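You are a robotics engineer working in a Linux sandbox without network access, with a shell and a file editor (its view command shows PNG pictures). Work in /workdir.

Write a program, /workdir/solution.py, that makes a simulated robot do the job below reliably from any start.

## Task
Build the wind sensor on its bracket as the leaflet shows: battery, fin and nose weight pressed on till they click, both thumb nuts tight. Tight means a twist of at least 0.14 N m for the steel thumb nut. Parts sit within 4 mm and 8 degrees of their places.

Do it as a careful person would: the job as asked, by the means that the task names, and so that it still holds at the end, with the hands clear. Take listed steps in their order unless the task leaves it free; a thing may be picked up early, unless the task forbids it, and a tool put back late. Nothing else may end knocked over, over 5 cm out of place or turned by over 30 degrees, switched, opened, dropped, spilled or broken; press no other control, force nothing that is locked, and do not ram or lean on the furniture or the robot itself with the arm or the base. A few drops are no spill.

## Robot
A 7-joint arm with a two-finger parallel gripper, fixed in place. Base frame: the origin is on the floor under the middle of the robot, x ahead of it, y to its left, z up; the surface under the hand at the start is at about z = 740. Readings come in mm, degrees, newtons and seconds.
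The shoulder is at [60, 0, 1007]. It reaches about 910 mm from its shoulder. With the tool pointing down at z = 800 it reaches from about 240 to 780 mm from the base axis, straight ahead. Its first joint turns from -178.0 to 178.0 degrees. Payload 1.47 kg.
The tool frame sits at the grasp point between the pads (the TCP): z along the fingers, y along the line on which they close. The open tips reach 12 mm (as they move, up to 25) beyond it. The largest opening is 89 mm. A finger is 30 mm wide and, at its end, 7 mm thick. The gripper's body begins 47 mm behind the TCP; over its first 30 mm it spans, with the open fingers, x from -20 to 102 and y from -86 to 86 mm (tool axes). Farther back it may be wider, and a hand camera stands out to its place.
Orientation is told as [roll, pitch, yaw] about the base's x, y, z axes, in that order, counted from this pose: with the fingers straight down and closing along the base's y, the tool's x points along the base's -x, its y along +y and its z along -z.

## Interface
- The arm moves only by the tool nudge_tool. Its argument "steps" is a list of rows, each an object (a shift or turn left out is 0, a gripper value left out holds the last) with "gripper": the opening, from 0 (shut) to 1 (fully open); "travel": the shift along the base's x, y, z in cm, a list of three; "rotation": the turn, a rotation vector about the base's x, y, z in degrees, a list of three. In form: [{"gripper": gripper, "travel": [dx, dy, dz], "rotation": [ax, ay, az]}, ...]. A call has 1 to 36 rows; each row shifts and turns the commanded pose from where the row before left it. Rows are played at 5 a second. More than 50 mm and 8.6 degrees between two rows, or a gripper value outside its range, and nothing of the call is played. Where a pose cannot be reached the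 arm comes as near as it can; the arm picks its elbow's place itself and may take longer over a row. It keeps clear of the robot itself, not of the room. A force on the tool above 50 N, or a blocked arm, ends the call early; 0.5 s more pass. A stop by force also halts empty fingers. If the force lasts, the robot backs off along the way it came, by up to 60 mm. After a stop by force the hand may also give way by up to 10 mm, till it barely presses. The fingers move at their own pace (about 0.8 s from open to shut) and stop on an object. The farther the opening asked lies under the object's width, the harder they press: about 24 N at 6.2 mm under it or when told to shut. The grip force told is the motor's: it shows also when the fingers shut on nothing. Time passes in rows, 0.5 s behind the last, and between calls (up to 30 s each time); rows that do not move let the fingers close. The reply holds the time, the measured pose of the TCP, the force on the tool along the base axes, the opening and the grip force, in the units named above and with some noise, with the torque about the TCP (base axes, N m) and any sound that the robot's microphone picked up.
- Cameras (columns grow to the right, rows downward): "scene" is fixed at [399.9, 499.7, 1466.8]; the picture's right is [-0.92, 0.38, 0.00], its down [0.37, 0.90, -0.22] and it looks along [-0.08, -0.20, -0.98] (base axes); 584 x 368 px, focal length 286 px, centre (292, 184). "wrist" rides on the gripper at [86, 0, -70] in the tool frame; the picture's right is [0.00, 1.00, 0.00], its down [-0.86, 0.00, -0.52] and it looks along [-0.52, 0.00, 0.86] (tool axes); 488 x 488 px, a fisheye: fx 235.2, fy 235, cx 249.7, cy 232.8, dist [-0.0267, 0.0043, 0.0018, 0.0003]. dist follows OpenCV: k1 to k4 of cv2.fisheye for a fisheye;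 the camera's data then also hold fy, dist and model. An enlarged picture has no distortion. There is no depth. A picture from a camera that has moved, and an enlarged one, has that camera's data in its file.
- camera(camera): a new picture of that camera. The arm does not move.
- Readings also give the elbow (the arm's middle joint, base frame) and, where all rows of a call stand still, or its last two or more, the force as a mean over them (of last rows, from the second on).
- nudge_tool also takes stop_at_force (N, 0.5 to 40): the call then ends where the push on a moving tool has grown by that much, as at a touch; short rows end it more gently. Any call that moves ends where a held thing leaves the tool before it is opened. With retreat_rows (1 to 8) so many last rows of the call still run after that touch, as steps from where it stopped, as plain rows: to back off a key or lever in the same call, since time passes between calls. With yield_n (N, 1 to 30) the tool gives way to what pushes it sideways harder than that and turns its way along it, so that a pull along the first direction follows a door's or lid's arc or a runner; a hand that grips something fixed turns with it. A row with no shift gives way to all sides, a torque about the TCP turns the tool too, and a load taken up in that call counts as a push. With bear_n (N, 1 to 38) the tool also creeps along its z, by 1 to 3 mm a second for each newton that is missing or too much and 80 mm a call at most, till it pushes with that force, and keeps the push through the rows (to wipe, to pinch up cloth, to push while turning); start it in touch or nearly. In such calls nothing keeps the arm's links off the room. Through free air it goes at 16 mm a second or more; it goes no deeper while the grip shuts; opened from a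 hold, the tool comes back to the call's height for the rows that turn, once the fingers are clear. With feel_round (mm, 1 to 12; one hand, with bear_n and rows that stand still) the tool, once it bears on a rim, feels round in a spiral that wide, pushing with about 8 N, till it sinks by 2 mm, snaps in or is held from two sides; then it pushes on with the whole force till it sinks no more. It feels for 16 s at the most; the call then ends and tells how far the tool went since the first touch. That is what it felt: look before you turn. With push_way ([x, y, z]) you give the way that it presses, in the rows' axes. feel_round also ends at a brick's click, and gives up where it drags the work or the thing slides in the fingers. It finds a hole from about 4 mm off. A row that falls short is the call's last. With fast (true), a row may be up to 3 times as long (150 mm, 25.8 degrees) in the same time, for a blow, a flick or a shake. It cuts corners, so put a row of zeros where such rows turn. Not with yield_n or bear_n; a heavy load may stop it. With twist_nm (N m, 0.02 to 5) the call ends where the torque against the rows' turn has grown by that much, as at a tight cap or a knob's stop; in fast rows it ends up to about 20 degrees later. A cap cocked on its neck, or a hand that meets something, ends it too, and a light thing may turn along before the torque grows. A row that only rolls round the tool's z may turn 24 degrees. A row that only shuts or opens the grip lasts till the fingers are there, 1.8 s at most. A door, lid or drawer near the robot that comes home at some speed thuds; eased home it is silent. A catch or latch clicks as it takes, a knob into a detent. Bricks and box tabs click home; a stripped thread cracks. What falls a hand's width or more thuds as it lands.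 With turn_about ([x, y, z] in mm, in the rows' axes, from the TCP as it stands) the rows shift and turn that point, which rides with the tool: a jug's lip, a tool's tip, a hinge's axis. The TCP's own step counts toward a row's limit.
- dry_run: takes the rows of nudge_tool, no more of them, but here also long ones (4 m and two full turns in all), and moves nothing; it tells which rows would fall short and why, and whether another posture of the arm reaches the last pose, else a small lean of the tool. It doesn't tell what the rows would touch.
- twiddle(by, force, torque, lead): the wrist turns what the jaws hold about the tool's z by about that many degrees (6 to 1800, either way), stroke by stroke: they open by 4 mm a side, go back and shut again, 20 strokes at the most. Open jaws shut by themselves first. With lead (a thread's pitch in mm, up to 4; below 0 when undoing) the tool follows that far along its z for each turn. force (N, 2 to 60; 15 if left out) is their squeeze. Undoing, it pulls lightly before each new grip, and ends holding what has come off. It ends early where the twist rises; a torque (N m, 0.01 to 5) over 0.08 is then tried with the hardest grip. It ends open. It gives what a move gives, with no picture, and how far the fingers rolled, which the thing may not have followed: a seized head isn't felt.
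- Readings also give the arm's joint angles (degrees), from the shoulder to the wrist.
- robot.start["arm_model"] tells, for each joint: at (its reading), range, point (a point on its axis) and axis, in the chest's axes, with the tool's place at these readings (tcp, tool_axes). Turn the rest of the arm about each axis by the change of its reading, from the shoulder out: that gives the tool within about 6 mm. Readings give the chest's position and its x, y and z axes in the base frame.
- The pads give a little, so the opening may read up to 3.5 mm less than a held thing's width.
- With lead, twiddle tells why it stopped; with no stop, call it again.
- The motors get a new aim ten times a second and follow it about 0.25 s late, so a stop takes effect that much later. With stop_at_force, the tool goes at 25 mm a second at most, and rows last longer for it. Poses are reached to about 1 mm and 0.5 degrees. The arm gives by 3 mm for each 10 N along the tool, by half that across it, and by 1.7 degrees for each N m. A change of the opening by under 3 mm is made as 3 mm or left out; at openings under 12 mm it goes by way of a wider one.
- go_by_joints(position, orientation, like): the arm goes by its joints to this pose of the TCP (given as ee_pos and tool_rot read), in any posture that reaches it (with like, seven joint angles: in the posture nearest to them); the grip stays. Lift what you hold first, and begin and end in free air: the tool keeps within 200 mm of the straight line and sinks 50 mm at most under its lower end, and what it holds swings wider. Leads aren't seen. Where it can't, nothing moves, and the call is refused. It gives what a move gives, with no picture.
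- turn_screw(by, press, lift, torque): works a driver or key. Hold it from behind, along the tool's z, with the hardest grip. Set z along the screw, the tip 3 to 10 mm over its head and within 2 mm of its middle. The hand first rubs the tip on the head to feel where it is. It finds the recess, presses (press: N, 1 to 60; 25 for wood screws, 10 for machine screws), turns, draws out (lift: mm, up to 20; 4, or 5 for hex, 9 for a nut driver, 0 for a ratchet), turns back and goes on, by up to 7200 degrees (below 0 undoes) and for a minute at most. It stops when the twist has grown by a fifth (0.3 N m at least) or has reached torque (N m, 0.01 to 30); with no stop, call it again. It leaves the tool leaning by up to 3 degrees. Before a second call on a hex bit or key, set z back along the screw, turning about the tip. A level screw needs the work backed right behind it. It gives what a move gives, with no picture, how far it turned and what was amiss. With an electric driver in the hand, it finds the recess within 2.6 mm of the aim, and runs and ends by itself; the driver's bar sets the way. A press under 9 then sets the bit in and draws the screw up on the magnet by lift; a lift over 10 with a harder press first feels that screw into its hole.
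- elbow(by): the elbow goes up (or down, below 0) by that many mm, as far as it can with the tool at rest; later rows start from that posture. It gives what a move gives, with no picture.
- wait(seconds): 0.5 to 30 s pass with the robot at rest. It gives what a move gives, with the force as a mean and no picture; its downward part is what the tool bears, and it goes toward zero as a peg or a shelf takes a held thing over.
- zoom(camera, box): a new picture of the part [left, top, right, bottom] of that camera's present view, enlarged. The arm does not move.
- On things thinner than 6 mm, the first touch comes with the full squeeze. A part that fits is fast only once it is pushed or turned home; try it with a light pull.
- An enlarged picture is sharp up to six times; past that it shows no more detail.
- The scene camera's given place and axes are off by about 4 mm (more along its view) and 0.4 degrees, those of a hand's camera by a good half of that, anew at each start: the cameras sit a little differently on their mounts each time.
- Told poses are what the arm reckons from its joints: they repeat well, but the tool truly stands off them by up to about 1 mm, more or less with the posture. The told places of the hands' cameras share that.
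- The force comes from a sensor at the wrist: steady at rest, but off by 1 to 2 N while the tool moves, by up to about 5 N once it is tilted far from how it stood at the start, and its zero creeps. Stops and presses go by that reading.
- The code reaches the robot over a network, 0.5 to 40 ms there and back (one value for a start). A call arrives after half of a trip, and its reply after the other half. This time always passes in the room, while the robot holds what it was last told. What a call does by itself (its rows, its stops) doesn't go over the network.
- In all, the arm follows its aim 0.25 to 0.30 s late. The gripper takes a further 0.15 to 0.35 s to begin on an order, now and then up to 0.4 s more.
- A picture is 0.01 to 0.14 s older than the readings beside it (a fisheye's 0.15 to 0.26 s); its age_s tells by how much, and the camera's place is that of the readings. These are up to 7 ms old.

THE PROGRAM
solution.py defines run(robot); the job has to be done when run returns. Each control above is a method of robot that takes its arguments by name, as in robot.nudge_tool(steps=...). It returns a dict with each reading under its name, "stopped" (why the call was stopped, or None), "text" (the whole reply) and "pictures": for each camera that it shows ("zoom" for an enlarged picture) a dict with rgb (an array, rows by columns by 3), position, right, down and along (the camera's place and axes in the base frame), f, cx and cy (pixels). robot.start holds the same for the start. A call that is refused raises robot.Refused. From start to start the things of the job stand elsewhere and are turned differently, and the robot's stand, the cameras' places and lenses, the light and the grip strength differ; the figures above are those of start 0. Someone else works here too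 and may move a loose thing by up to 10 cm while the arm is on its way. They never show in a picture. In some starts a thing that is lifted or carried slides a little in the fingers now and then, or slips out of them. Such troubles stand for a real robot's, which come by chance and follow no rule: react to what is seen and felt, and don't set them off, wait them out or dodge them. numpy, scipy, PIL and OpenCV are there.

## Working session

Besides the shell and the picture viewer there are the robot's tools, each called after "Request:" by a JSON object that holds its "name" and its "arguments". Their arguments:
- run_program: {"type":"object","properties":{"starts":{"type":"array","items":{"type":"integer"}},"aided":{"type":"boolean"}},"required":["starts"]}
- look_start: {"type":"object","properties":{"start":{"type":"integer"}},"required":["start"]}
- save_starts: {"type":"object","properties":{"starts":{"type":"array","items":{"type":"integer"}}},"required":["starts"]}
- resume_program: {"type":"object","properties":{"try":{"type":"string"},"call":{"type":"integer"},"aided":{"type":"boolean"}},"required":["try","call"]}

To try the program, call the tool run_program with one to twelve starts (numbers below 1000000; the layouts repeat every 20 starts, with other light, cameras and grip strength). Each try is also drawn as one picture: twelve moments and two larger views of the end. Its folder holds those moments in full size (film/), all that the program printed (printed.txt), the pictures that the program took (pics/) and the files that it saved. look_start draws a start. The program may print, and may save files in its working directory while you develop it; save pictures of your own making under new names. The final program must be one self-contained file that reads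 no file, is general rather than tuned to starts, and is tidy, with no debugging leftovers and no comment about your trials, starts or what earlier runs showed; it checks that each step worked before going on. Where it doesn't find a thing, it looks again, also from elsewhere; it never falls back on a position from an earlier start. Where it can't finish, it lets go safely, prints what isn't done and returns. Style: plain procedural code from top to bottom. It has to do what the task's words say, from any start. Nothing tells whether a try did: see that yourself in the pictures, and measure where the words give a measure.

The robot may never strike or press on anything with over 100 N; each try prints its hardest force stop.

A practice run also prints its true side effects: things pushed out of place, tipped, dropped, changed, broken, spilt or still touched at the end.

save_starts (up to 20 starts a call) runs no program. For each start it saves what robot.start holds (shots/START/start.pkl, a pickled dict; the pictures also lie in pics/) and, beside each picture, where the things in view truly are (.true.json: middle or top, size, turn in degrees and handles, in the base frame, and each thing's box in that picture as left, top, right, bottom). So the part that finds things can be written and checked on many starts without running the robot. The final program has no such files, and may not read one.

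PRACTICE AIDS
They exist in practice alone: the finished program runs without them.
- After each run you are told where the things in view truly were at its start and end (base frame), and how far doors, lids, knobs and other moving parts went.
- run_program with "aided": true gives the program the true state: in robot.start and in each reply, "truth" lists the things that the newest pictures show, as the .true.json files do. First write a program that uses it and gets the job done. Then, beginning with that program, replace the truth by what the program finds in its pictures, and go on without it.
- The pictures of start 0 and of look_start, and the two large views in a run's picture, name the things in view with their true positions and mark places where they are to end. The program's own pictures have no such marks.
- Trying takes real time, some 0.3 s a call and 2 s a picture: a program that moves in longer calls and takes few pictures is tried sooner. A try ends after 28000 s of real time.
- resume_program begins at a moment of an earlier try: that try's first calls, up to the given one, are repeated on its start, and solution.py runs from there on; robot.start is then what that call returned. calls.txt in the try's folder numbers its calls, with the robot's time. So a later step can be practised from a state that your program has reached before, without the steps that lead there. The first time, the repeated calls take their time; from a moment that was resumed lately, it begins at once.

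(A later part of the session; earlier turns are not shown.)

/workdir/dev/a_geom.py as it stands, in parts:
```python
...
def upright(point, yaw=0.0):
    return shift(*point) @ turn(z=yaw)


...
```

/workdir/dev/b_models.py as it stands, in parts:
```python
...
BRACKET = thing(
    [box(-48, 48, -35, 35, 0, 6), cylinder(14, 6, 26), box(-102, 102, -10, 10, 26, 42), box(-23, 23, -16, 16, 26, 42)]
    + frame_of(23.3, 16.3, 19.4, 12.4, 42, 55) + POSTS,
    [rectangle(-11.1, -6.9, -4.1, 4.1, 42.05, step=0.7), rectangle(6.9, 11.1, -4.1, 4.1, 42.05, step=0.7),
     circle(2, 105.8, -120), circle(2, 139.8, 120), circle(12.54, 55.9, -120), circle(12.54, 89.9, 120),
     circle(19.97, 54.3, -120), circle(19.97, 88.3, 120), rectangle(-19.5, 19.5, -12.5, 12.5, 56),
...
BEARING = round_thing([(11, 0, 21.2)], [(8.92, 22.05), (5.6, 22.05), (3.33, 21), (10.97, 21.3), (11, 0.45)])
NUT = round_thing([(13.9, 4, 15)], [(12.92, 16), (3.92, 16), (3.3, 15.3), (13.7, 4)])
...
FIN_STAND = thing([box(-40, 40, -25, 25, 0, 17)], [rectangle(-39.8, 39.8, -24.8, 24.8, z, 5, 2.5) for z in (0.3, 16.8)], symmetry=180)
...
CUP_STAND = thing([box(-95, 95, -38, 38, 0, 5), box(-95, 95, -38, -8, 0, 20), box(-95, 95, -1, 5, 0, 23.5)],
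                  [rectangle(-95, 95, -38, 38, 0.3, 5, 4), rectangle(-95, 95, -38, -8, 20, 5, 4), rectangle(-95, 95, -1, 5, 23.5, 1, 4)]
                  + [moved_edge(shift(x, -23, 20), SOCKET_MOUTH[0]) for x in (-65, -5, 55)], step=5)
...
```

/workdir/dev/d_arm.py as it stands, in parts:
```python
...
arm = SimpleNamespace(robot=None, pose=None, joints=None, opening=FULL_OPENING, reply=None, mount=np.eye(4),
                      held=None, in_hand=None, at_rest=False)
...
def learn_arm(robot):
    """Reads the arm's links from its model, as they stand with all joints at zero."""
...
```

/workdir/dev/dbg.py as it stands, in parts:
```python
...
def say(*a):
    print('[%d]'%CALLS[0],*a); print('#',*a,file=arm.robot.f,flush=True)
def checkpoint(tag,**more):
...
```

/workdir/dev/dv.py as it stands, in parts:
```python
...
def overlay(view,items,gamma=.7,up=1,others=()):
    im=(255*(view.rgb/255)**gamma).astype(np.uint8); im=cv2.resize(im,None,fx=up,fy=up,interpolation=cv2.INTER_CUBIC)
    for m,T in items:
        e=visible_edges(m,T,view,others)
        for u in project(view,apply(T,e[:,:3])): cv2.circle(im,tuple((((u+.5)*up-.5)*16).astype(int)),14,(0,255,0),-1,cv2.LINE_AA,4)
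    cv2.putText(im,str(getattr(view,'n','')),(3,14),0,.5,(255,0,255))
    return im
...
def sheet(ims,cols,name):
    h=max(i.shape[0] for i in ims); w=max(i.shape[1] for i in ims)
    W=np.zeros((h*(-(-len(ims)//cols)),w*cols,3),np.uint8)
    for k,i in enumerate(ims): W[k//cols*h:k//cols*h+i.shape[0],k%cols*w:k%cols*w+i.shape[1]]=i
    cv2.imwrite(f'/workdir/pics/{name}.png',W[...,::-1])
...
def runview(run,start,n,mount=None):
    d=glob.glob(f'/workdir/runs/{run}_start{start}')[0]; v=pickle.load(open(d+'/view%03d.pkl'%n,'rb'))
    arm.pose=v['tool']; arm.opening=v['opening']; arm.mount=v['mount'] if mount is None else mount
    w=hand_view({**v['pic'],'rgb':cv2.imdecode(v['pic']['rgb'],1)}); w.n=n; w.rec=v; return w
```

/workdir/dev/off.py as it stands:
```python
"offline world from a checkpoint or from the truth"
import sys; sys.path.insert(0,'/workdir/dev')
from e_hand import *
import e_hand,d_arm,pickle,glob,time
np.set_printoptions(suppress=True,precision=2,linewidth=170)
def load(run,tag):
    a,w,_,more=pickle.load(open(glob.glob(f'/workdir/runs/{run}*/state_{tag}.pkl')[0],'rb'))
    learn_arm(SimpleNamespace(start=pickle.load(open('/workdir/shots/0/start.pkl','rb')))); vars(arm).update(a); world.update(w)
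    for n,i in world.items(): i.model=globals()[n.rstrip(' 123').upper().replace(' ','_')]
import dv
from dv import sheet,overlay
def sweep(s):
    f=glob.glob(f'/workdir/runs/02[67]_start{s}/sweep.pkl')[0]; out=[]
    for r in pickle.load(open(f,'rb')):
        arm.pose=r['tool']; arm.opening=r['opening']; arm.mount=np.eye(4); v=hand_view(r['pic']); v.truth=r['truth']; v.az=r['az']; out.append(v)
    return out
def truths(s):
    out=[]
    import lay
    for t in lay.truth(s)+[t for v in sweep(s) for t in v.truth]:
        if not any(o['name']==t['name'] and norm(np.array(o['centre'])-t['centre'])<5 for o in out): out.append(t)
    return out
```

Request:
{"name": "run_program", "arguments": {"starts": [0,1,4,7,9,10,11,15], "aided": true}}

```text
start 0: the program ran to its end; ended at 61 s after 57 calls; force stops 0; side effects: none; picture: runs/028_start0/film.png
truly, at the start (base frame, mm): bearing middle [510.0, 454.0, 751.0], turned 117.0 degrees; bearing middle [226.0, 513.0, 751.0], turned 125.0 degrees; rotor hub middle [455.0, 277.0, 754.0], turned -60.0 degrees; wind cup middle [151.0, 577.0, 748.0], turned 162.0 degrees; wind cup middle [407.0, 495.0, 748.0], turned 66.0 degrees; wind cup middle [621.0, 453.0, 748.0], turned -95.0 degrees; vane arm middle [658.0, 277.0, 754.0], turned -69.0 degrees; tail fin middle [776.0, 158.0, 787.0], turned -53.0 degrees; nose weight middle [857.0, 192.0, 751.0], turned 146.0 degrees; sensor battery middle [540.0, 229.0, 756.0], turned 139.0 degrees; steel thumb nut middle [287.0, 284.0, 748.0], turned -112.0 degrees; steel thumb nut middle [340.0, 366.0, 748.0], turned 37.0 degrees; cup stand middle [289.0, 571.0, 752.0], turned -45.0 degrees
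truly, at the end (base frame, mm): bearing middle [510.0, 454.0, 751.0], turned 117.0 degrees; bearing middle [226.0, 513.0, 751.0], turned 125.0 degrees; rotor hub middle [455.0, 277.0, 754.0], turned -60.0 degrees; wind cup middle [151.0, 577.0, 748.0], turned 162.0 degrees; wind cup middle [407.0, 495.0, 748.0], turned 66.0 degrees; wind cup middle [621.0, 453.0, 748.0], turned -95.0 degrees; vane arm middle [658.0, 277.0, 754.0], turned -69.0 degrees; tail fin middle [776.0, 158.0, 787.0], turned -53.0 degrees; nose weight middle [857.0, 192.0, 751.0], turned 146.0 degrees; sensor battery middle [540.0, 229.0, 756.0], turned 139.0 degrees; steel thumb nut middle [287.0, 284.0, 748.0], turned -112.0 degrees; steel thumb nut middle [340.0, 366.0, 748.0], turned 37.0 degrees
[4] pick_out bracket 1 0.80 0.73 6 [529.7  347.24 741.83] -45 [ 13.04  -1.05   1.83   0.     0.   177.31]
[7] leaflet 0.6123255444534307 [-51.71 309.71  -1.83   0.     0.     4.17]
[27] mount [ 2.32 -0.45 -0.34 -0.1  -0.25 -0.14] [530.14 347.18 741.83] -44.683583822995274 [np.float32(0.88), np.float32(0.98), np.float32(0.98), np.float32(0.93), np.float32(0.99), np.float32(0.97), np.float32(0.94), np.float32(0.96), np.float32(0.99), np.float32(0.83), np.float32(0.96), np.float32(0.98)]
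[31] pick_out cup stand 16 0.92 0.70 9 [286.07 570.94 741.07] -45 [  -5.17   -5.21    1.07   -0.     -0.   -179.77]
[32] pick_out fin stand 17 0.88 0.82 7 [773.06 164.12 739.91] 127 [ 3.27  1.67 -0.09  0.    0.   -1.16]
[33] pick_out vane 18 0.69 0.74 2 [646.42 309.53 739.76] -69 [ 1.66 -0.07 -0.24  0.    0.    0.17]
[34] pick_out hub 19 0.81 0.75 6 [454.08 276.6  739.48] 60 [-0.29  0.14 -0.52  0.    0.   37.5 ]
[35] pick_out cup 1 20 0.71 0.87 3 [616.33 489.36 746.11] -95 [ 0.36  1.37  0.07  0.54 -0.98 -0.51]
[36] pick_out cup 2 21 0.63 0.97 13 [397.36 462.61 747.93] 66 [ 0.35 -0.48  2.23 -1.28  6.22 -1.09]
[37] pick_out battery 22 0.74 0.94 6 [539.93 228.59 740.19] 138 [ 1.76 -1.1   0.19  0.    0.    3.19]
[38] pick_out nose 23 0.79 0.81 1 [858.81 193.57 739.72] 0 [-3.59  3.   -0.28  0.    0.    0.  ]
[39] pick_out nut 1 24 0.79 0.88 1 [285.95 282.94 740.35] 0 [3.55 2.37 0.35 0.   0.   0.  ]
[40] pick_out nut 2 25 0.77 0.90 1 [338.33 365.85 740.5 ] 0 [ 1.93 -0.72  0.5   0.    0.    0.  ]
[41] pick_out bearing 1 26 0.67 0.45 1 [508.96 457.23 739.94] 0 [-1.44 -1.34 -0.06  0.    0.    0.  ]
[42] pick_out bearing 1 27 0.63 0.90 1 [222.78 512.82 739.94] 0 [ 6.38 -5.75 -0.06  0.    0.    0.  ]
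[46] pick_out cup 3 29 0.65 1.00 13 [183.18 573.56 747.5 ] 162 [ 0.86  0.06 -0.29 -1.59 -2.27 -0.93]
[47] pick_out bearing 2 30 0.59 0.30 1 [516.6  453.84 739.96] 0 [-2.68  0.35 -0.04  0.    0.    0.  ]
[57] missing ['bearing 2']
[57] checkpoint s

start 1: the program crashed; ended at 49 s after 29 calls; force stops 0; side effects: none; picture: runs/028_start1/film.png
truly, at the start (base frame, mm): bearing middle [292.0, 398.0, 751.0], turned 106.0 degrees; bearing middle [290.0, 253.0, 751.0], turned -74.0 degrees; rotor hub middle [330.0, 70.0, 754.0], turned -73.0 degrees; wind cup middle [593.0, 557.0, 748.0], turned -51.0 degrees; wind cup middle [537.0, 310.0, 748.0], turned -47.0 degrees; wind cup middle [467.0, 486.0, 752.0], turned 170.0 degrees; vane arm middle [661.0, -220.0, 754.0], turned -88.0 degrees; tail fin middle [412.0, -237.0, 787.0], turned -124.0 degrees; nose weight middle [443.0, 39.0, 751.0], turned -14.0 degrees; sensor battery middle [525.0, -27.0, 756.0], turned -177.0 degrees; steel thumb nut middle [293.0, 299.0, 748.0], turned 88.0 degrees; steel thumb nut middle [469.0, -42.0, 748.0], turned 120.0 degrees; leaflet middle [731.0, 198.0, 873.0], turned -77.0 degrees; cup stand middle [421.0, 490.0, 752.0], turned -75.0 degrees
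truly, at the end (base frame, mm): bearing middle [292.0, 398.0, 751.0], turned 106.0 degrees; bearing middle [290.0, 253.0, 751.0], turned -74.0 degrees; rotor hub middle [330.0, 70.0, 754.0], turned -73.0 degrees; wind cup middle [593.0, 557.0, 748.0], turned -51.0 degrees; wind cup middle [537.0, 310.0, 748.0], turned -47.0 degrees; wind cup middle [467.0, 486.0, 752.0], turned 170.0 degrees; vane arm middle [661.0, -220.0, 754.0], turned -88.0 degrees; tail fin middle [412.0, -237.0, 787.0], turned -124.0 degrees; nose weight middle [443.0, 39.0, 751.0], turned -14.0 degrees; sensor battery middle [525.0, -27.0, 756.0], turned -177.0 degrees; steel thumb nut middle [293.0, 299.0, 748.0], turned 88.0 degrees; steel thumb nut middle [469.0, -42.0, 748.0], turned 120.0 degrees
[4] pick_out bracket 1 0.79 0.50 8 [474.64 118.76 738.52] -92 [-0.31 -1.88 -1.48  0.    0.   -1.74]
[5] pick_out bracket 2 0.59 0.18 2 [768.98  27.9  739.72] 135 [ -5.4  -13.42  -0.28   0.     0.    -8.57]
[6] pick_out bracket 3 0.62 0.21 7 [796.24 113.35 739.98] -71 [  27.42    9.9    -0.02   -0.     -0.   -179.15]
[10] pick_out bracket 5 0.60 0.22 15 [778.54  79.33 740.33] -172 [  29.78   14.49    0.33   -0.     -0.   -135.68]
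[11] pick_out bracket 6 0.56 0.32 11 [474.98 100.14 739.96] -89 [-0.89  0.86 -0.04  0.    0.    0.63]
[12] pick_out bracket 7 0.45 0.20 23 [711.26  -2.51 739.92] 87 [  2.75 -16.32  -0.08   0.     0.    12.25]
[16] pick_out bracket 9 0.70 0.28 7 [475.39 124.2  739.5 ] 92 [-0.69  0.4  -0.5   0.    0.   -0.87]
[17] pick_out bracket 10 0.60 0.23 5 [785.74 280.67 739.89] 162 [  0.11  -4.54  -0.11   0.     0.   -81.36]
[18] pick_out bracket 11 0.61 0.21 14 [663.74 255.15 739.84] 83 [ 14.01  -7.04  -0.16   0.     0.   -34.05]
Traceback (most recent call last):
  File "solution.py", line 1125, in run
    br=world['bracket']; az=azimuth(apply(br.pose,[0,300,0]))
       ~~~~~^^^^^^^^^^^
KeyError: 'bracket'

start 4: the program crashed; ended at 48 s after 32 calls; force stops 0; side effects: none; picture: runs/028_start4/film.png
truly, at the start (base frame, mm): bearing middle [356.0, -281.0, 751.0], turned 160.0 degrees; bearing middle [438.0, -290.0, 751.0], turned 32.0 degrees; rotor hub middle [646.0, -64.0, 754.0], turned 63.0 degrees; wind cup middle [386.0, 354.0, 748.0], turned 63.0 degrees; wind cup middle [494.0, 17.0, 748.0], turned 41.0 degrees; wind cup middle [363.0, -112.0, 748.0], turned 146.0 degrees; vane arm middle [441.0, -513.0, 754.0], turned -111.0 degrees; tail fin middle [610.0, -458.0, 787.0], turned -77.0 degrees; nose weight middle [544.0, -546.0, 751.0], turned 20.0 degrees; sensor battery middle [604.0, -189.0, 756.0], turned -137.0 degrees; steel thumb nut middle [591.0, -243.0, 748.0], turned 163.0 degrees; steel thumb nut middle [342.0, 154.0, 748.0], turned -76.0 degrees; cup stand middle [508.0, 150.0, 752.0], turned -90.0 degrees
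truly, at the end (base frame, mm): bearing middle [356.0, -281.0, 751.0], turned 160.0 degrees; bearing middle [438.0, -290.0, 751.0], turned 32.0 degrees; rotor hub middle [646.0, -64.0, 754.0], turned 63.0 degrees; wind cup middle [386.0, 354.0, 748.0], turned 63.0 degrees; wind cup middle [494.0, 17.0, 748.0], turned 41.0 degrees; wind cup middle [363.0, -112.0, 748.0], turned 146.0 degrees; vane arm middle [441.0, -513.0, 754.0], turned -111.0 degrees; tail fin middle [610.0, -458.0, 787.0], turned -77.0 degrees; sensor battery middle [604.0, -189.0, 756.0], turned -137.0 degrees; steel thumb nut middle [591.0, -243.0, 748.0], turned 163.0 degrees; steel thumb nut middle [342.0, 154.0, 748.0], turned -76.0 degrees
[4] pick_out bracket 1 0.76 0.38 4 [ 528.76 -179.3   738.77] 88 [  9.45   0.26  -1.23   0.     0.   177.82]
[5] pick_out bracket 2 0.56 0.19 6 [893.01 -46.47 740.4 ] 81 [ 15.67  -5.92   0.4    0.     0.   179.52]
[6] pick_out bracket 3 0.55 0.26 8 [ 752.98 -114.45  740.31] -22 [-4.61  8.65  0.31  0.    0.   10.75]
[10] pick_out bracket 5 0.80 0.47 6 [ 520.84 -182.77  738.53] 91 [  -6.91   -1.16   -1.47   -0.     -0.   -179.49]
[11] pick_out bracket 6 0.53 0.25 9 [ 745.52 -206.62  739.83] -87 [-0.97  1.85 -0.17  0.    0.    0.17]
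[12] pick_out bracket 7 0.52 0.20 7 [ 806.71 -163.15  740.1 ] -17 [-14.53  -9.29   0.1    0.     0.    73.06]
[16] pick_out bracket 9 0.42 0.32 7 [642.4  -32.49 738.82] 11 [ -2.77   2.06  -1.18   0.     0.   176.29]
[24] pick_out bracket 12 0.51 0.26 9 [ 504.35 -208.79  739.84] -92 [ 15.15  12.08  -0.16   0.     0.   -43.52]
[25] pick_out bracket 13 0.36 0.20 3 [ 446.31 -467.11  740.43] -108 [-0.74 -2.34  0.43  0.    0.   -0.26]
[30] pick_out bracket 15 0.60 0.30 11 [-99.56 318.54 740.12] -92 [  36.28    8.58    0.12   -0.     -0.   -169.81]
[31] pick_out bracket 16 0.61 0.28 19 [-14.19 272.42 740.36] -166 [ 13.11  29.45   0.36   0.     0.   -75.59]
[32] pick_out bracket 17 0.38 0.28 28 [-32.1  381.69 739.91] 176 [29.12 -1.82 -0.09  0.    0.   94.98]
Traceback (most recent call last):
  File "solution.py", line 1125, in run
    br=world['bracket']; az=azimuth(apply(br.pose,[0,300,0]))
       ~~~~~^^^^^^^^^^^
KeyError: 'bracket'

start 7: the program ran to its end; ended at 62 s after 60 calls; force stops 0; side effects: none; picture: runs/028_start7/film.png
truly, at the start (base frame, mm): bearing middle [638.0, -22.0, 751.0], turned -38.0 degrees; bearing middle [615.0, -85.0, 751.0], turned -113.0 degrees; rotor hub middle [223.0, 352.0, 754.0], turned 74.0 degrees; wind cup middle [443.0, 342.0, 748.0], turned 45.0 degrees; wind cup middle [652.0, 296.0, 748.0], turned -45.0 degrees; wind cup middle [473.0, 469.0, 748.0], turned 34.0 degrees; vane arm middle [515.0, 118.0, 754.0], turned 1.0 degrees; tail fin middle [868.0, 59.0, 787.0], turned -75.0 degrees; nose weight middle [694.0, -28.0, 751.0], turned -142.0 degrees; sensor battery middle [575.0, 346.0, 756.0], turned -76.0 degrees; steel thumb nut middle [632.0, 365.0, 748.0], turned 68.0 degrees; steel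 thumb nut middle [673.0, 195.0, 748.0], turned 148.0 degrees
truly, at the end (base frame, mm): bearing middle [638.0, -22.0, 751.0], turned -38.0 degrees; bearing middle [615.0, -85.0, 751.0], turned -113.0 degrees; rotor hub middle [223.0, 352.0, 754.0], turned 74.0 degrees; wind cup middle [443.0, 342.0, 748.0], turned 45.0 degrees; wind cup middle [652.0, 296.0, 748.0], turned -45.0 degrees; wind cup middle [473.0, 469.0, 748.0], turned 34.0 degrees; vane arm middle [515.0, 118.0, 754.0], turned 1.0 degrees; tail fin middle [868.0, 59.0, 787.0], turned -75.0 degrees; nose weight middle [694.0, -28.0, 751.0], turned -142.0 degrees; sensor battery middle [575.0, 346.0, 756.0], turned -76.0 degrees; steel thumb nut middle [632.0, 365.0, 748.0], turned 68.0 degrees; steel thumb nut middle [673.0, 195.0, 748.0], turned 148.0 degrees
[4] pick_out bracket 1 0.67 0.71 14 [601.04 207.89 737.51] -45 [-2.11  7.04 -2.49  0.    0.    0.36]
[7] leaflet 0.5546444182573751 [ 79.22 315.31   2.49   0.     0.     5.3 ]
[27] mount [ 1.44 -2.38  1.45 -0.21 -0.05 -0.04] [600.88 206.11 737.51] -44.82663997596152 [np.float32(0.9), np.float32(0.99), np.float32(1.0), np.float32(0.95), np.float32(1.0), np.float32(0.98), np.float32(0.95), np.float32(1.0), np.float32(0.99), np.float32(0.92), np.float32(0.98), np.float32(0.99)]
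[31] pick_out cup stand 16 0.92 0.67 11 [360.15 429.21 738.76] -45 [  -4.2    -4.29   -1.24   -0.     -0.   -179.82]
[32] pick_out fin stand 17 0.90 0.95 8 [865.86  68.02 739.44] 105 [ 1.86  1.35 -0.56  0.    0.   -6.92]
[33] pick_out vane 18 0.74 0.68 2 [483.22 118.58 739.75] 1 [ 2.42 -0.23 -0.25  0.    0.    1.29]
[34] pick_out hub 19 0.38 0.27 7 [567.01 349.75 739.97] 106 [-0.77 -5.14 -0.03  0.    0.   84.21]
[35] pick_out cup 1 20 0.69 0.94 3 [624.42 316.9  743.09] -44 [-0.44  4.3   2.31 -0.59  4.32 -0.74]
[36] pick_out cup 2 21 0.65 0.95 4 [424.3  314.81 743.71] 45 [-1.53  3.46  1.47 -0.64  2.76 -0.8 ]
[37] pick_out cup 3 22 0.59 0.95 20 [449.22 445.86 744.34] 34 [-1.17  2.89  5.37 -1.37  5.77 -0.75]
[38] pick_out battery 23 0.79 0.88 4 [575.23 346.76 740.04] 104 [-1.83  1.08  0.04  0.    0.   -0.83]
[39] pick_out nose 24 0.72 0.87 1 [695.23 -24.41 739.72] 0 [-0.58  2.78 -0.28  0.    0.    0.  ]
[40] pick_out nut 1 25 0.58 0.85 1 [673.1  196.55 740.21] 0 [-2.71  1.74  0.21  0.    0.    0.  ]
[41] pick_out nut 2 26 0.36 0.48 1 [225.67 365.23 740.05] 0 [-4.14 -3.58  0.05  0.    0.    0.  ]
[42] pick_out nut 2 27 0.34 0.33 1 [644.16 -30.72 740.04] 0 [ 2.36 -3.53  0.04  0.    0.    0.  ]
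[43] pick_out bearing 1 28 0.64 0.32 1 [634.95 369.47 740.03] 0 [3.15 0.66 0.03 0.   0.   0.  ]
[44] pick_out bearing 1 29 0.61 0.93 1 [616.35 -82.28 739.66] 0 [-1.46  6.91 -0.34  0.    0.    0.  ]
[45] pick_out bearing 2 30 0.61 0.90 1 [639.27 -19.65 739.62] 0 [-2.53  5.54 -0.38  0.    0.    0.  ]
[49] pick_out hub 32 0.80 0.87 6 [224.22 353.27 739.99] 74 [ 2.75  0.25 -0.01  0.    0.   52.26]
[50] pick_out nut 2 33 0.37 0.32 1 [638.03 365.44 740.04] 0 [ 0.26 -0.57  0.04  0.    0.    0.  ]
[60] missing ['nut 2']
[60] checkpoint s

start 9: the program ran to its end; ended at 58 s after 56 calls; force stops 0; side effects: none; picture: runs/028_start9/film.png
truly, at the start (base frame, mm): bearing middle [609.0, -12.0, 751.0], turned 75.0 degrees; bearing middle [602.0, 56.0, 751.0], turned -148.0 degrees; rotor hub middle [479.0, 233.0, 754.0], turned -127.0 degrees; wind cup middle [432.0, 393.0, 752.0], turned 123.0 degrees; wind cup middle [544.0, 387.0, 748.0], turned 92.0 degrees; wind cup middle [345.0, 312.0, 748.0], turned -112.0 degrees; vane arm middle [529.0, 163.0, 754.0], turned 44.0 degrees; tail fin middle [931.0, 132.0, 787.0], turned -10.0 degrees; nose weight middle [664.0, 113.0, 751.0], turned 172.0 degrees; sensor battery middle [636.0, 263.0, 756.0], turned -149.0 degrees; steel thumb nut middle [802.0, 113.0, 748.0], turned 162.0 degrees; steel thumb nut middle [717.0, 274.0, 748.0], turned -114.0 degrees; cup stand middle [364.0, 432.0, 752.0], turned -46.0 degrees
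truly, at the end (base frame, mm): bearing middle [609.0, -12.0, 751.0], turned 75.0 degrees; bearing middle [602.0, 56.0, 751.0], turned -148.0 degrees; rotor hub middle [479.0, 233.0, 754.0], turned -127.0 degrees; wind cup middle [432.0, 393.0, 752.0], turned 123.0 degrees; wind cup middle [544.0, 387.0, 748.0], turned 92.0 degrees; wind cup middle [345.0, 312.0, 748.0], turned -112.0 degrees; vane arm middle [529.0, 163.0, 754.0], turned 44.0 degrees; tail fin middle [931.0, 132.0, 787.0], turned -10.0 degrees; nose weight middle [664.0, 113.0, 751.0], turned 172.0 degrees; sensor battery middle [636.0, 263.0, 756.0], turned -149.0 degrees; steel thumb nut middle [802.0, 113.0, 748.0], turned 162.0 degrees; steel thumb nut middle [717.0, 274.0, 748.0], turned -114.0 degrees; cup stand middle [364.0, 432.0, 752.0], turned -46.0 degrees
[4] pick_out bracket 1 0.78 0.80 4 [636.41 168.7  736.9 ] -45 [ 0.21  0.28 -3.1   0.    0.    0.1 ]
[7] leaflet 0.5400411521076235 [-99.21 286.51   3.1    0.     0.    -4.25]
[27] mount [-0.48 -2.55 -0.73 -0.17  0.01 -0.03] [636.49 169.68 736.9 ] -44.84278484080894 [np.float32(0.82), np.float32(0.99), np.float32(0.99), np.float32(0.85), np.float32(0.98), np.float32(0.98), np.float32(0.82), np.float32(0.99), np.float32(1.0), np.float32(0.88), np.float32(0.96), np.float32(1.0)]
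[31] pick_out cup stand 16 0.78 0.39 14 [374.59 420.55 739.95] -46 [ 0.48 -3.15 -0.05  0.    0.   -0.69]
[32] pick_out cup stand 17 0.42 0.18 11 [882.31 153.78 739.98] -9 [-0.51  8.33 -0.02  0.    0.   -9.  ]
[33] pick_out fin stand 18 0.92 0.27 8 [340.79 458.18 739.89] 44 [ 13.13  -7.79  -0.11  -0.    -0.   -91.83]
[34] pick_out fin stand 19 0.87 0.89 5 [923.43 134.17 739.57] 170 [-0.86  1.13 -0.43  0.    0.    1.99]
[35] pick_out vane 20 0.68 0.79 2 [506.6  139.29 740.21] 44 [ 42.63   1.37   0.21   0.     0.   179.45]
[36] pick_out hub 21 0.79 0.87 5 [480.1  232.17 739.84] -7 [ -0.66  -1.68  -0.16   0.     0.   -73.36]
[37] pick_out cup 1 22 0.80 0.91 5 [455.82 368.49 745.51] 123 [-0.44  1.83 -2.03  0.53 -3.08 -5.21]
[38] pick_out cup 2 23 0.66 0.96 11 [552.45 354.53 743.18] 92 [ 0.66  4.4   3.29 -0.49  3.72 -0.62]
[39] pick_out cup 3 24 0.57 0.90 2 [350.45 345.87 742.46] -112 [-0.89  4.85 -0.37  0.4  -0.32 -0.55]
[40] pick_out battery 25 0.76 0.95 6 [635.97 262.16 740.11] 32 [-2.38 -2.43  0.11  0.    0.    1.85]
[41] pick_out nose 26 0.57 0.95 1 [664.21 114.   739.85] 0 [-0.61  4.55 -0.15  0.    0.    0.  ]
[42] pick_out nut 1 27 0.58 0.88 1 [801.13 114.18 740.12] 0 [-3.7   2.73  0.12  0.    0.    0.  ]
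[43] pick_out nut 2 28 0.51 0.96 1 [716.96 273.42 739.96] 0 [-3.87 -0.03 -0.04  0.    0.    0.  ]
[44] pick_out bearing 1 29 0.71 0.87 1 [602.88  56.37 739.87] 0 [ 0.06  0.92 -0.13  0.    0.    0.  ]
[45] pick_out bearing 2 30 0.66 0.89 1 [609.9  -10.63 739.59] 0 [-0.92  3.91 -0.41  0.    0.    0.  ]
[49] pick_out cup stand 32 0.85 0.59 12 [365.48 431.58 739.53] -46 [ 0.81 -1.39 -0.47  0.    0.    2.44]
[56] pick_out cup stand 35 0.84 0.64 13 [363.74 434.03 738.05] -46 [-6.05 -0.89 -1.95  0.    0.    2.39]
[56] missing []
[56] checkpoint s

start 10: the program ran to its end; ended at 67 s after 62 calls; force stops 0; side effects: none; picture: runs/028_start10/film.png
truly, at the start (base frame, mm): bearing middle [566.0, 268.0, 751.0], turned 127.0 degrees; bearing middle [557.0, 408.0, 751.0], turned -116.0 degrees; rotor hub middle [236.0, 516.0, 754.0], turned -62.0 degrees; wind cup middle [309.0, 442.0, 748.0], turned 103.0 degrees; wind cup middle [670.0, 370.0, 748.0], turned -121.0 degrees; wind cup middle [571.0, 501.0, 748.0], turned 105.0 degrees; vane arm middle [742.0, -3.0, 754.0], turned 159.0 degrees; tail fin middle [931.0, 50.0, 787.0], turned -65.0 degrees; nose weight middle [750.0, 128.0, 751.0], turned -70.0 degrees; sensor battery middle [426.0, 319.0, 756.0], turned -160.0 degrees; steel thumb nut middle [531.0, 196.0, 748.0], turned 132.0 degrees; steel thumb nut middle [792.0, 165.0, 748.0], turned -101.0 degrees; cup stand middle [430.0, 501.0, 752.0], turned -45.0 degrees
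truly, at the end (base frame, mm): bearing middle [566.0, 268.0, 751.0], turned 127.0 degrees; bearing middle [557.0, 408.0, 751.0], turned -116.0 degrees; rotor hub middle [236.0, 516.0, 754.0], turned -62.0 degrees; wind cup middle [309.0, 442.0, 748.0], turned 103.0 degrees; wind cup middle [670.0, 370.0, 748.0], turned -121.0 degrees; wind cup middle [571.0, 501.0, 748.0], turned 105.0 degrees; vane arm middle [742.0, -3.0, 754.0], turned 159.0 degrees; tail fin middle [931.0, 50.0, 787.0], turned -65.0 degrees; nose weight middle [750.0, 128.0, 751.0], turned -70.0 degrees; sensor battery middle [426.0, 319.0, 756.0], turned -160.0 degrees; steel thumb nut middle [531.0, 196.0, 748.0], turned 132.0 degrees; steel thumb nut middle [792.0, 165.0, 748.0], turned -101.0 degrees
[4] pick_out bracket 1 0.79 0.75 6 [671.28 277.42 740.56] -45 [ 1.51 -1.43  0.56  0.    0.    0.1 ]
[7] leaflet 0.4494593286775477 [114.06 253.25  -0.56   0.     0.     6.09]
[27] mount [ 2.05  0.72  0.93  0.   -0.05  0.01] [671.46 275.85 740.56] -44.99829274744083 [np.float32(0.9), np.float32(0.98), np.float32(0.98), np.float32(0.94), np.float32(1.0), np.float32(0.97), np.float32(0.93), np.float32(0.99), np.float32(0.99), np.float32(0.85), np.float32(0.95), np.float32(0.98)]
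[31] pick_out cup stand 16 0.92 0.56 10 [429.09 500.47 739.67] -45 [-0.28 -1.73 -0.33  0.    0.    0.01]
[32] pick_out cup stand 17 0.38 0.17 13 [919.79  38.31 740.05] 127 [27.78 -4.63  0.05  0.    0.   25.12]
[33] pick_out fin stand 18 0.89 0.62 6 [458.92 452.27 739.97] 135 [-3.86  6.79 -0.03  0.    0.   -0.99]
[34] pick_out vane 19 0.73 0.72 2 [772.76 -14.7  739.87] 159 [-1.29 -0.46 -0.13  0.    0.    0.37]
[35] pick_out hub 20 0.45 0.26 8 [422.26 311.76 739.96] 91 [ 3.04 -4.47 -0.04  0.    0.   35.76]
[36] pick_out hub 21 0.40 0.27 7 [259.13 494.41 739.9 ] 66 [  0.79 -11.21  -0.1    0.     0.   -44.16]
[37] pick_out hub 22 0.30 0.19 5 [530.95 196.87 739.98] 72 [ -0.66   2.04  -0.02   0.     0.   -27.45]
[38] pick_out cup 1 23 0.74 0.93 2 [681.44 401.93 745.58] -122 [-1.38  1.59  2.65 -0.15  1.59 -0.95]
[39] pick_out cup 2 24 0.70 0.92 3 [585.52 469.62 747.52] 104 [-0.08 -0.14  0.16  0.33 -0.35 -0.33]
[40] pick_out cup 3 25 0.66 0.87 9 [321.88 411.23 745.77] 103 [-0.85  1.49 -0.09 -0.01  0.78 -1.03]
[41] pick_out battery 26 0.80 0.95 6 [425.16 319.27 740.17] 21 [ 2.07 -1.14  0.17  0.    0.    5.64]
[42] pick_out nose 27 0.76 0.87 1 [749.4  127.78 739.8 ] 0 [-1.46  1.94 -0.2   0.    0.    0.  ]
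[43] pick_out nut 1 28 0.76 0.85 1 [530.01 196.02 740.4 ] 0 [1.15 0.18 0.4  0.   0.   0.  ]
[44] pick_out bearing 1 29 0.73 0.86 1 [565.86 267.88 740.08] 0 [-1.   -1.95  0.08  0.    0.    0.  ]
[45] pick_out bearing 2 30 0.67 0.99 1 [556.09 407.52 740.14] 0 [ 1.23 -6.32  0.14  0.    0.    0.  ]
[49] pick_out cup stand 32 0.68 0.35 12 [424.95 501.04 739.85] 135 [  0.85  10.79  -0.15   0.     0.   -12.04]
[50] pick_out hub 33 0.81 0.81 6 [236.1  515.49 741.37] 58 [ -1.55  -1.78   1.37   0.     0.   -52.44]
[54] pick_out cup stand 35 0.39 0.15 11 [902.67  14.33 739.93] 77 [  3.59  13.75  -0.07   0.     0.   -19.08]
[58] pick_out cup stand 37 0.63 0.25 14 [417.02 500.96 740.  ] 133 [  9.79  17.19  -0.     0.     0.   -17.01]
[62] missing ['cup stand', 'nut 2']
[62] checkpoint s

start 11: the program ran to its end; ended at 54 s after 55 calls; force stops 0; side effects: none; picture: runs/028_start11/film.png
truly, at the start (base frame, mm): bearing middle [156.0, 615.0, 751.0], turned 45.0 degrees; bearing middle [-180.0, 635.0, 751.0], turned -14.0 degrees; rotor hub middle [-270.0, 353.0, 754.0], turned -46.0 degrees; wind cup middle [67.0, 640.0, 748.0], turned -13.0 degrees; wind cup middle [-27.0, 488.0, 748.0], turned -95.0 degrees; wind cup middle [65.0, 473.0, 749.0], turned 177.0 degrees; vane arm middle [294.0, 426.0, 754.0], turned 85.0 degrees; tail fin middle [442.0, 654.0, 787.0], turned 5.0 degrees; nose weight middle [243.0, 571.0, 751.0], turned 177.0 degrees; sensor battery middle [257.0, 653.0, 756.0], turned 150.0 degrees; steel thumb nut middle [9.0, 393.0, 748.0], turned 37.0 degrees; steel thumb nut middle [190.0, 390.0, 748.0], turned 132.0 degrees; cup stand middle [-200.0, 508.0, 752.0], turned 0.0 degrees
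truly, at the end (base frame, mm): bearing middle [156.0, 615.0, 751.0], turned 45.0 degrees; bearing middle [-180.0, 635.0, 751.0], turned -14.0 degrees; rotor hub middle [-270.0, 353.0, 754.0], turned -46.0 degrees; wind cup middle [67.0, 640.0, 748.0], turned -13.0 degrees; wind cup middle [-27.0, 488.0, 748.0], turned -95.0 degrees; wind cup middle [65.0, 473.0, 749.0], turned 177.0 degrees; vane arm middle [294.0, 426.0, 754.0], turned 85.0 degrees; tail fin middle [442.0, 654.0, 787.0], turned 5.0 degrees; nose weight middle [243.0, 571.0, 751.0], turned 177.0 degrees; sensor battery middle [257.0, 653.0, 756.0], turned 150.0 degrees; steel thumb nut middle [9.0, 393.0, 748.0], turned 37.0 degrees; steel thumb nut middle [190.0, 390.0, 748.0], turned 132.0 degrees; cup stand middle [-200.0, 508.0, 752.0], turned 0.0 degrees
[4] pick_out bracket 1 0.75 0.52 8 [131.23 522.42 742.36] -180 [ 15.05  -1.95   2.36   0.     0.   177.09]
[5] pick_out bracket 2 0.58 0.24 13 [ 28.92 757.13 739.39] -8 [-21.41   3.89  -0.61   0.     0.    -4.99]
[6] pick_out bracket 3 0.53 0.22 15 [-10.73 815.27 740.31] 54 [-12.3  -18.54   0.31   0.     0.    81.2 ]
[10] pick_out bracket 5 0.76 0.64 7 [131.03 521.78 745.7 ] -0 [ -3.24  -2.5    5.7    0.     0.   176.97]
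[13] leaflet 0.5505865098221884 [-31.12 307.51  -5.7    0.     0.     7.01]
[33] mount [-1.17  3.12  1.53  0.01  0.06  0.09] [130.1  520.17 745.7 ] -0.10673200712956533 [np.float32(0.89), np.float32(0.95), np.float32(0.97), np.float32(0.94), np.float32(0.98), np.float32(0.98), np.float32(0.93), np.float32(0.93), np.float32(0.99), np.float32(0.8), np.float32(0.96), np.float32(0.91)]
[37] pick_out cup stand 20 0.95 0.67 10 [-203.6   506.81  740.34] -0 [ -3.38  -4.12   0.34   0.     0.   179.89]
[38] pick_out fin stand 21 0.86 0.66 8 [438.02 654.03 740.17] 5 [-1.   -0.66  0.17  0.    0.    4.63]
[39] pick_out vane 22 0.71 0.66 2 [292.13 389.44 740.43] 85 [ 1.5   4.6   0.43  0.    0.   -1.97]
[40] pick_out hub 23 0.47 0.22 6 [256.95 662.01 740.09] 37 [-0.57 -2.62  0.09  0.    0.   26.23]
[41] pick_out hub 24 0.32 0.15 3 [ 10.28 398.35 740.03] 88 [  3.    -2.44   0.03   0.     0.   -22.24]
[42] pick_out hub 25 0.31 0.15 2 [-189.58  633.69  740.06] 104 [ 2.51  3.98  0.06  0.    0.   -5.83]
[43] pick_out cup 1 26 0.73 0.86 3 [ 31.72 640.5  750.35] -12 [ 2.31 -2.58  2.64 -0.63  4.41 -0.54]
[44] pick_out cup 2 27 0.73 0.85 4 [ 97.55 475.76 752.1 ] 177 [ 1.57 -4.49  0.57 -7.05 -1.01 -0.16]
[45] pick_out cup 3 28 0.58 0.92 21 [-31.62 521.21 750.67] -96 [ 1.1  -3.13  9.45 -1.8   8.02  0.14]
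[46] pick_out battery 29 0.77 0.74 6 [257.24 653.45 740.05] 150 [ -1.78  -1.24   0.05   0.     0.   150.18]
[47] pick_out nose 30 0.74 0.91 1 [243.58 569.79 740.28] 0 [-1.43  1.1   0.28  0.    0.    0.  ]
[48] pick_out nut 1 31 0.78 0.81 1 [190.01 387.29 740.34] 0 [-1.    2.59  0.34  0.    0.    0.  ]
[49] pick_out nut 2 32 0.74 0.78 1 [  6.35 390.35 740.27] 0 [1.33 3.66 0.27 0.   0.   0.  ]
[50] pick_out bearing 1 33 0.68 0.96 1 [155.48 614.89 740.71] 0 [-1.54 -1.8   0.71  0.    0.    0.  ]
[51] pick_out bearing 2 34 0.62 0.86 1 [-184.85  634.92  740.43] 0 [ 8.14 -1.77  0.43  0.    0.    0.  ]
[55] pick_out hub 36 0.83 0.75 5 [-272.81  349.06  739.6 ] 74 [ 3.2  -1.19 -0.4   0.    0.   -2.8 ]
[55] missing []
[55] checkpoint s

start 15: the program ran to its end; ended at 56 s after 56 calls; force stops 0; side effects: none; picture: runs/028_start15/film.png
truly, at the start (base frame, mm): bearing middle [405.0, 319.0, 751.0], turned 65.0 degrees; bearing middle [662.0, 331.0, 751.0], turned 165.0 degrees; rotor hub middle [455.0, 189.0, 754.0], turned 53.0 degrees; wind cup middle [299.0, 473.0, 748.0], turned -24.0 degrees; wind cup middle [489.0, 519.0, 748.0], turned 39.0 degrees; wind cup middle [459.0, 568.0, 750.0], turned 39.0 degrees; vane arm middle [655.0, 100.0, 754.0], turned -149.0 degrees; tail fin middle [873.0, 87.0, 787.0], turned -31.0 degrees; nose weight middle [707.0, 228.0, 751.0], turned 63.0 degrees; sensor battery middle [649.0, -56.0, 756.0], turned -75.0 degrees; steel thumb nut middle [538.0, 166.0, 748.0], turned -51.0 degrees; steel thumb nut middle [699.0, 11.0, 748.0], turned -8.0 degrees
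truly, at the end (base frame, mm): bearing middle [405.0, 319.0, 751.0], turned 65.0 degrees; bearing middle [662.0, 331.0, 751.0], turned 165.0 degrees; rotor hub middle [455.0, 189.0, 754.0], turned 53.0 degrees; wind cup middle [299.0, 473.0, 748.0], turned -24.0 degrees; wind cup middle [489.0, 519.0, 748.0], turned 39.0 degrees; wind cup middle [459.0, 568.0, 750.0], turned 39.0 degrees; vane arm middle [655.0, 100.0, 754.0], turned -149.0 degrees; tail fin middle [873.0, 87.0, 787.0], turned -31.0 degrees; nose weight middle [707.0, 228.0, 751.0], turned 63.0 degrees; sensor battery middle [649.0, -56.0, 756.0], turned -75.0 degrees; steel thumb nut middle [538.0, 166.0, 748.0], turned -51.0 degrees; steel thumb nut middle [699.0, 11.0, 748.0], turned -8.0 degrees; cup stand middle [385.0, 579.0, 752.0], turned -68.0 degrees
[4] pick_out bracket 1 0.61 0.37 11 [602.1  269.04 738.79] -46 [-3.77  2.3  -1.21  0.    0.   -1.11]
[5] pick_out bracket 2 0.35 0.23 26 [465.41 166.2  739.74] 21 [ 2.59 -5.35 -0.26  0.    0.   29.61]
[6] pick_out bracket 3 0.34 0.21 2 [607.65  54.96 739.99] 45 [-3.76 -3.54 -0.01  0.    0.    8.66]
[13] pick_out bracket 6 0.81 0.71 4 [602.05 276.53 739.63] -45 [ 2.09 -0.57 -0.37  0.    0.   -0.13]
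[16] leaflet 0.5820707455031604 [  5.89 274.83   0.37   0.     0.    -2.54]
[36] mount [0.34 0.39 0.57 0.13 0.02 0.17] [602.21 275.29 739.63] -45.293798940168195 [np.float32(0.88), np.float32(0.99), np.float32(0.97), np.float32(0.95), np.float32(1.0), np.float32(0.98), np.float32(0.93), np.float32(0.94), np.float32(0.99), np.float32(0.88), np.float32(0.96), np.float32(0.98)]
[40] pick_out cup stand 21 0.80 0.60 13 [392.69 568.28 740.1 ] -69 [  -6.16   -4.32    0.1    -0.     -0.   -179.52]
[41] pick_out fin stand 22 0.82 0.90 7 [867.39  89.27 739.83] 149 [ 2.01  1.55 -0.17  0.    0.    5.27]
[42] pick_out vane 23 0.78 0.77 2 [684.37 116.78 739.86] -150 [-1.3  -1.48 -0.14  0.    0.    0.36]
[43] pick_out hub 24 0.83 0.75 6 [456.24 189.7  740.69] 52 [  0.43  -2.3    0.69   0.     0.   -35.59]
[44] pick_out cup 1 25 0.83 0.56 5 [509.43 543.58 749.4 ] 123 [ 45.57   6.41  17.92 -25.28 171.41   9.43]
[45] pick_out cup 1 26 0.66 0.77 4 [265.84 483.49 743.54] -25 [-2.74  3.41  4.24  0.15  0.59 -0.64]
[46] pick_out cup 2 27 0.40 0.81 10 [469.6  494.07 745.96] 39 [-1.9   1.11  0.6  -0.82  1.13 -1.32]
[47] pick_out battery 28 0.65 0.87 7 [648.75 -55.76 739.93] 104 [ 4.89 -0.82 -0.07  0.    0.   14.44]
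[48] pick_out nose 29 0.69 0.91 1 [708.53 226.88 739.81] 0 [-1.39  3.54 -0.19  0.    0.    0.  ]
[49] pick_out nut 1 30 0.84 0.83 1 [539.03 166.21 740.38] 0 [-0.89  0.87  0.38  0.    0.    0.  ]
[50] pick_out nut 2 31 0.82 0.90 1 [699.02  11.02 740.35] 0 [-2.9   3.68  0.35  0.    0.    0.  ]
[51] pick_out bearing 1 32 0.76 0.87 1 [406.63 319.9  739.83] 0 [ 2.7  -1.44 -0.17  0.    0.    0.  ]
[52] pick_out bearing 2 33 0.61 0.93 1 [663.63 330.93 739.85] 0 [-2.29 -2.41 -0.15  0.    0.    0.  ]
[56] pick_out cup 3 35 0.50 1.00 19 [439.64 544.1  748.25] 38 [ 101.01   17.85    8.71   24.87 -172.67    0.94]
[56] missing []
[56] checkpoint s
```

```bash
cd /workdir/dev; python3 - <<'E'
s=open('dbg.py').read()
s=s.replace("print('[%d]'%CALLS[0],*a); print('#',*a,file=arm.robot.f,flush=True)","print('#',*a,file=arm.robot.f,flush=True)")
open('dbg.py','w').write(s)
E
cat > t26.py <<'E'
from off import *
from dv import runview
learn_arm(SimpleNamespace(start=pickle.load(open('/workdir/shots/0/start.pkl','rb'))))
ims=[]
for s,n,M,p,y in ((1,1,BRACKET,(474.6,118.8,738.5),-92),(4,1,BRACKET,(528.8,-179.3,738.8),88),(0,26,BEARING,(509,457.2,740),0),(7,33,NUT,(638,365.4,740),0),(0,16,CUP_STAND,(286.07,570.94,741),-45),(10,16,CUP_STAND,(429.1,500.5,739.7),-45),(11,20,CUP_STAND,(-203.6,506.8,740.3),0),(11,21,FIN_STAND,(438,654,740),5)):
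    v=runview('028',s,n); ims.append(overlay(v,[(M,upright(p,y))])); print(v.rgb.shape)
sheet(ims,4,'m2')
E
python3 t26.py | sort -u
```

```text
(488, 488, 3)
```

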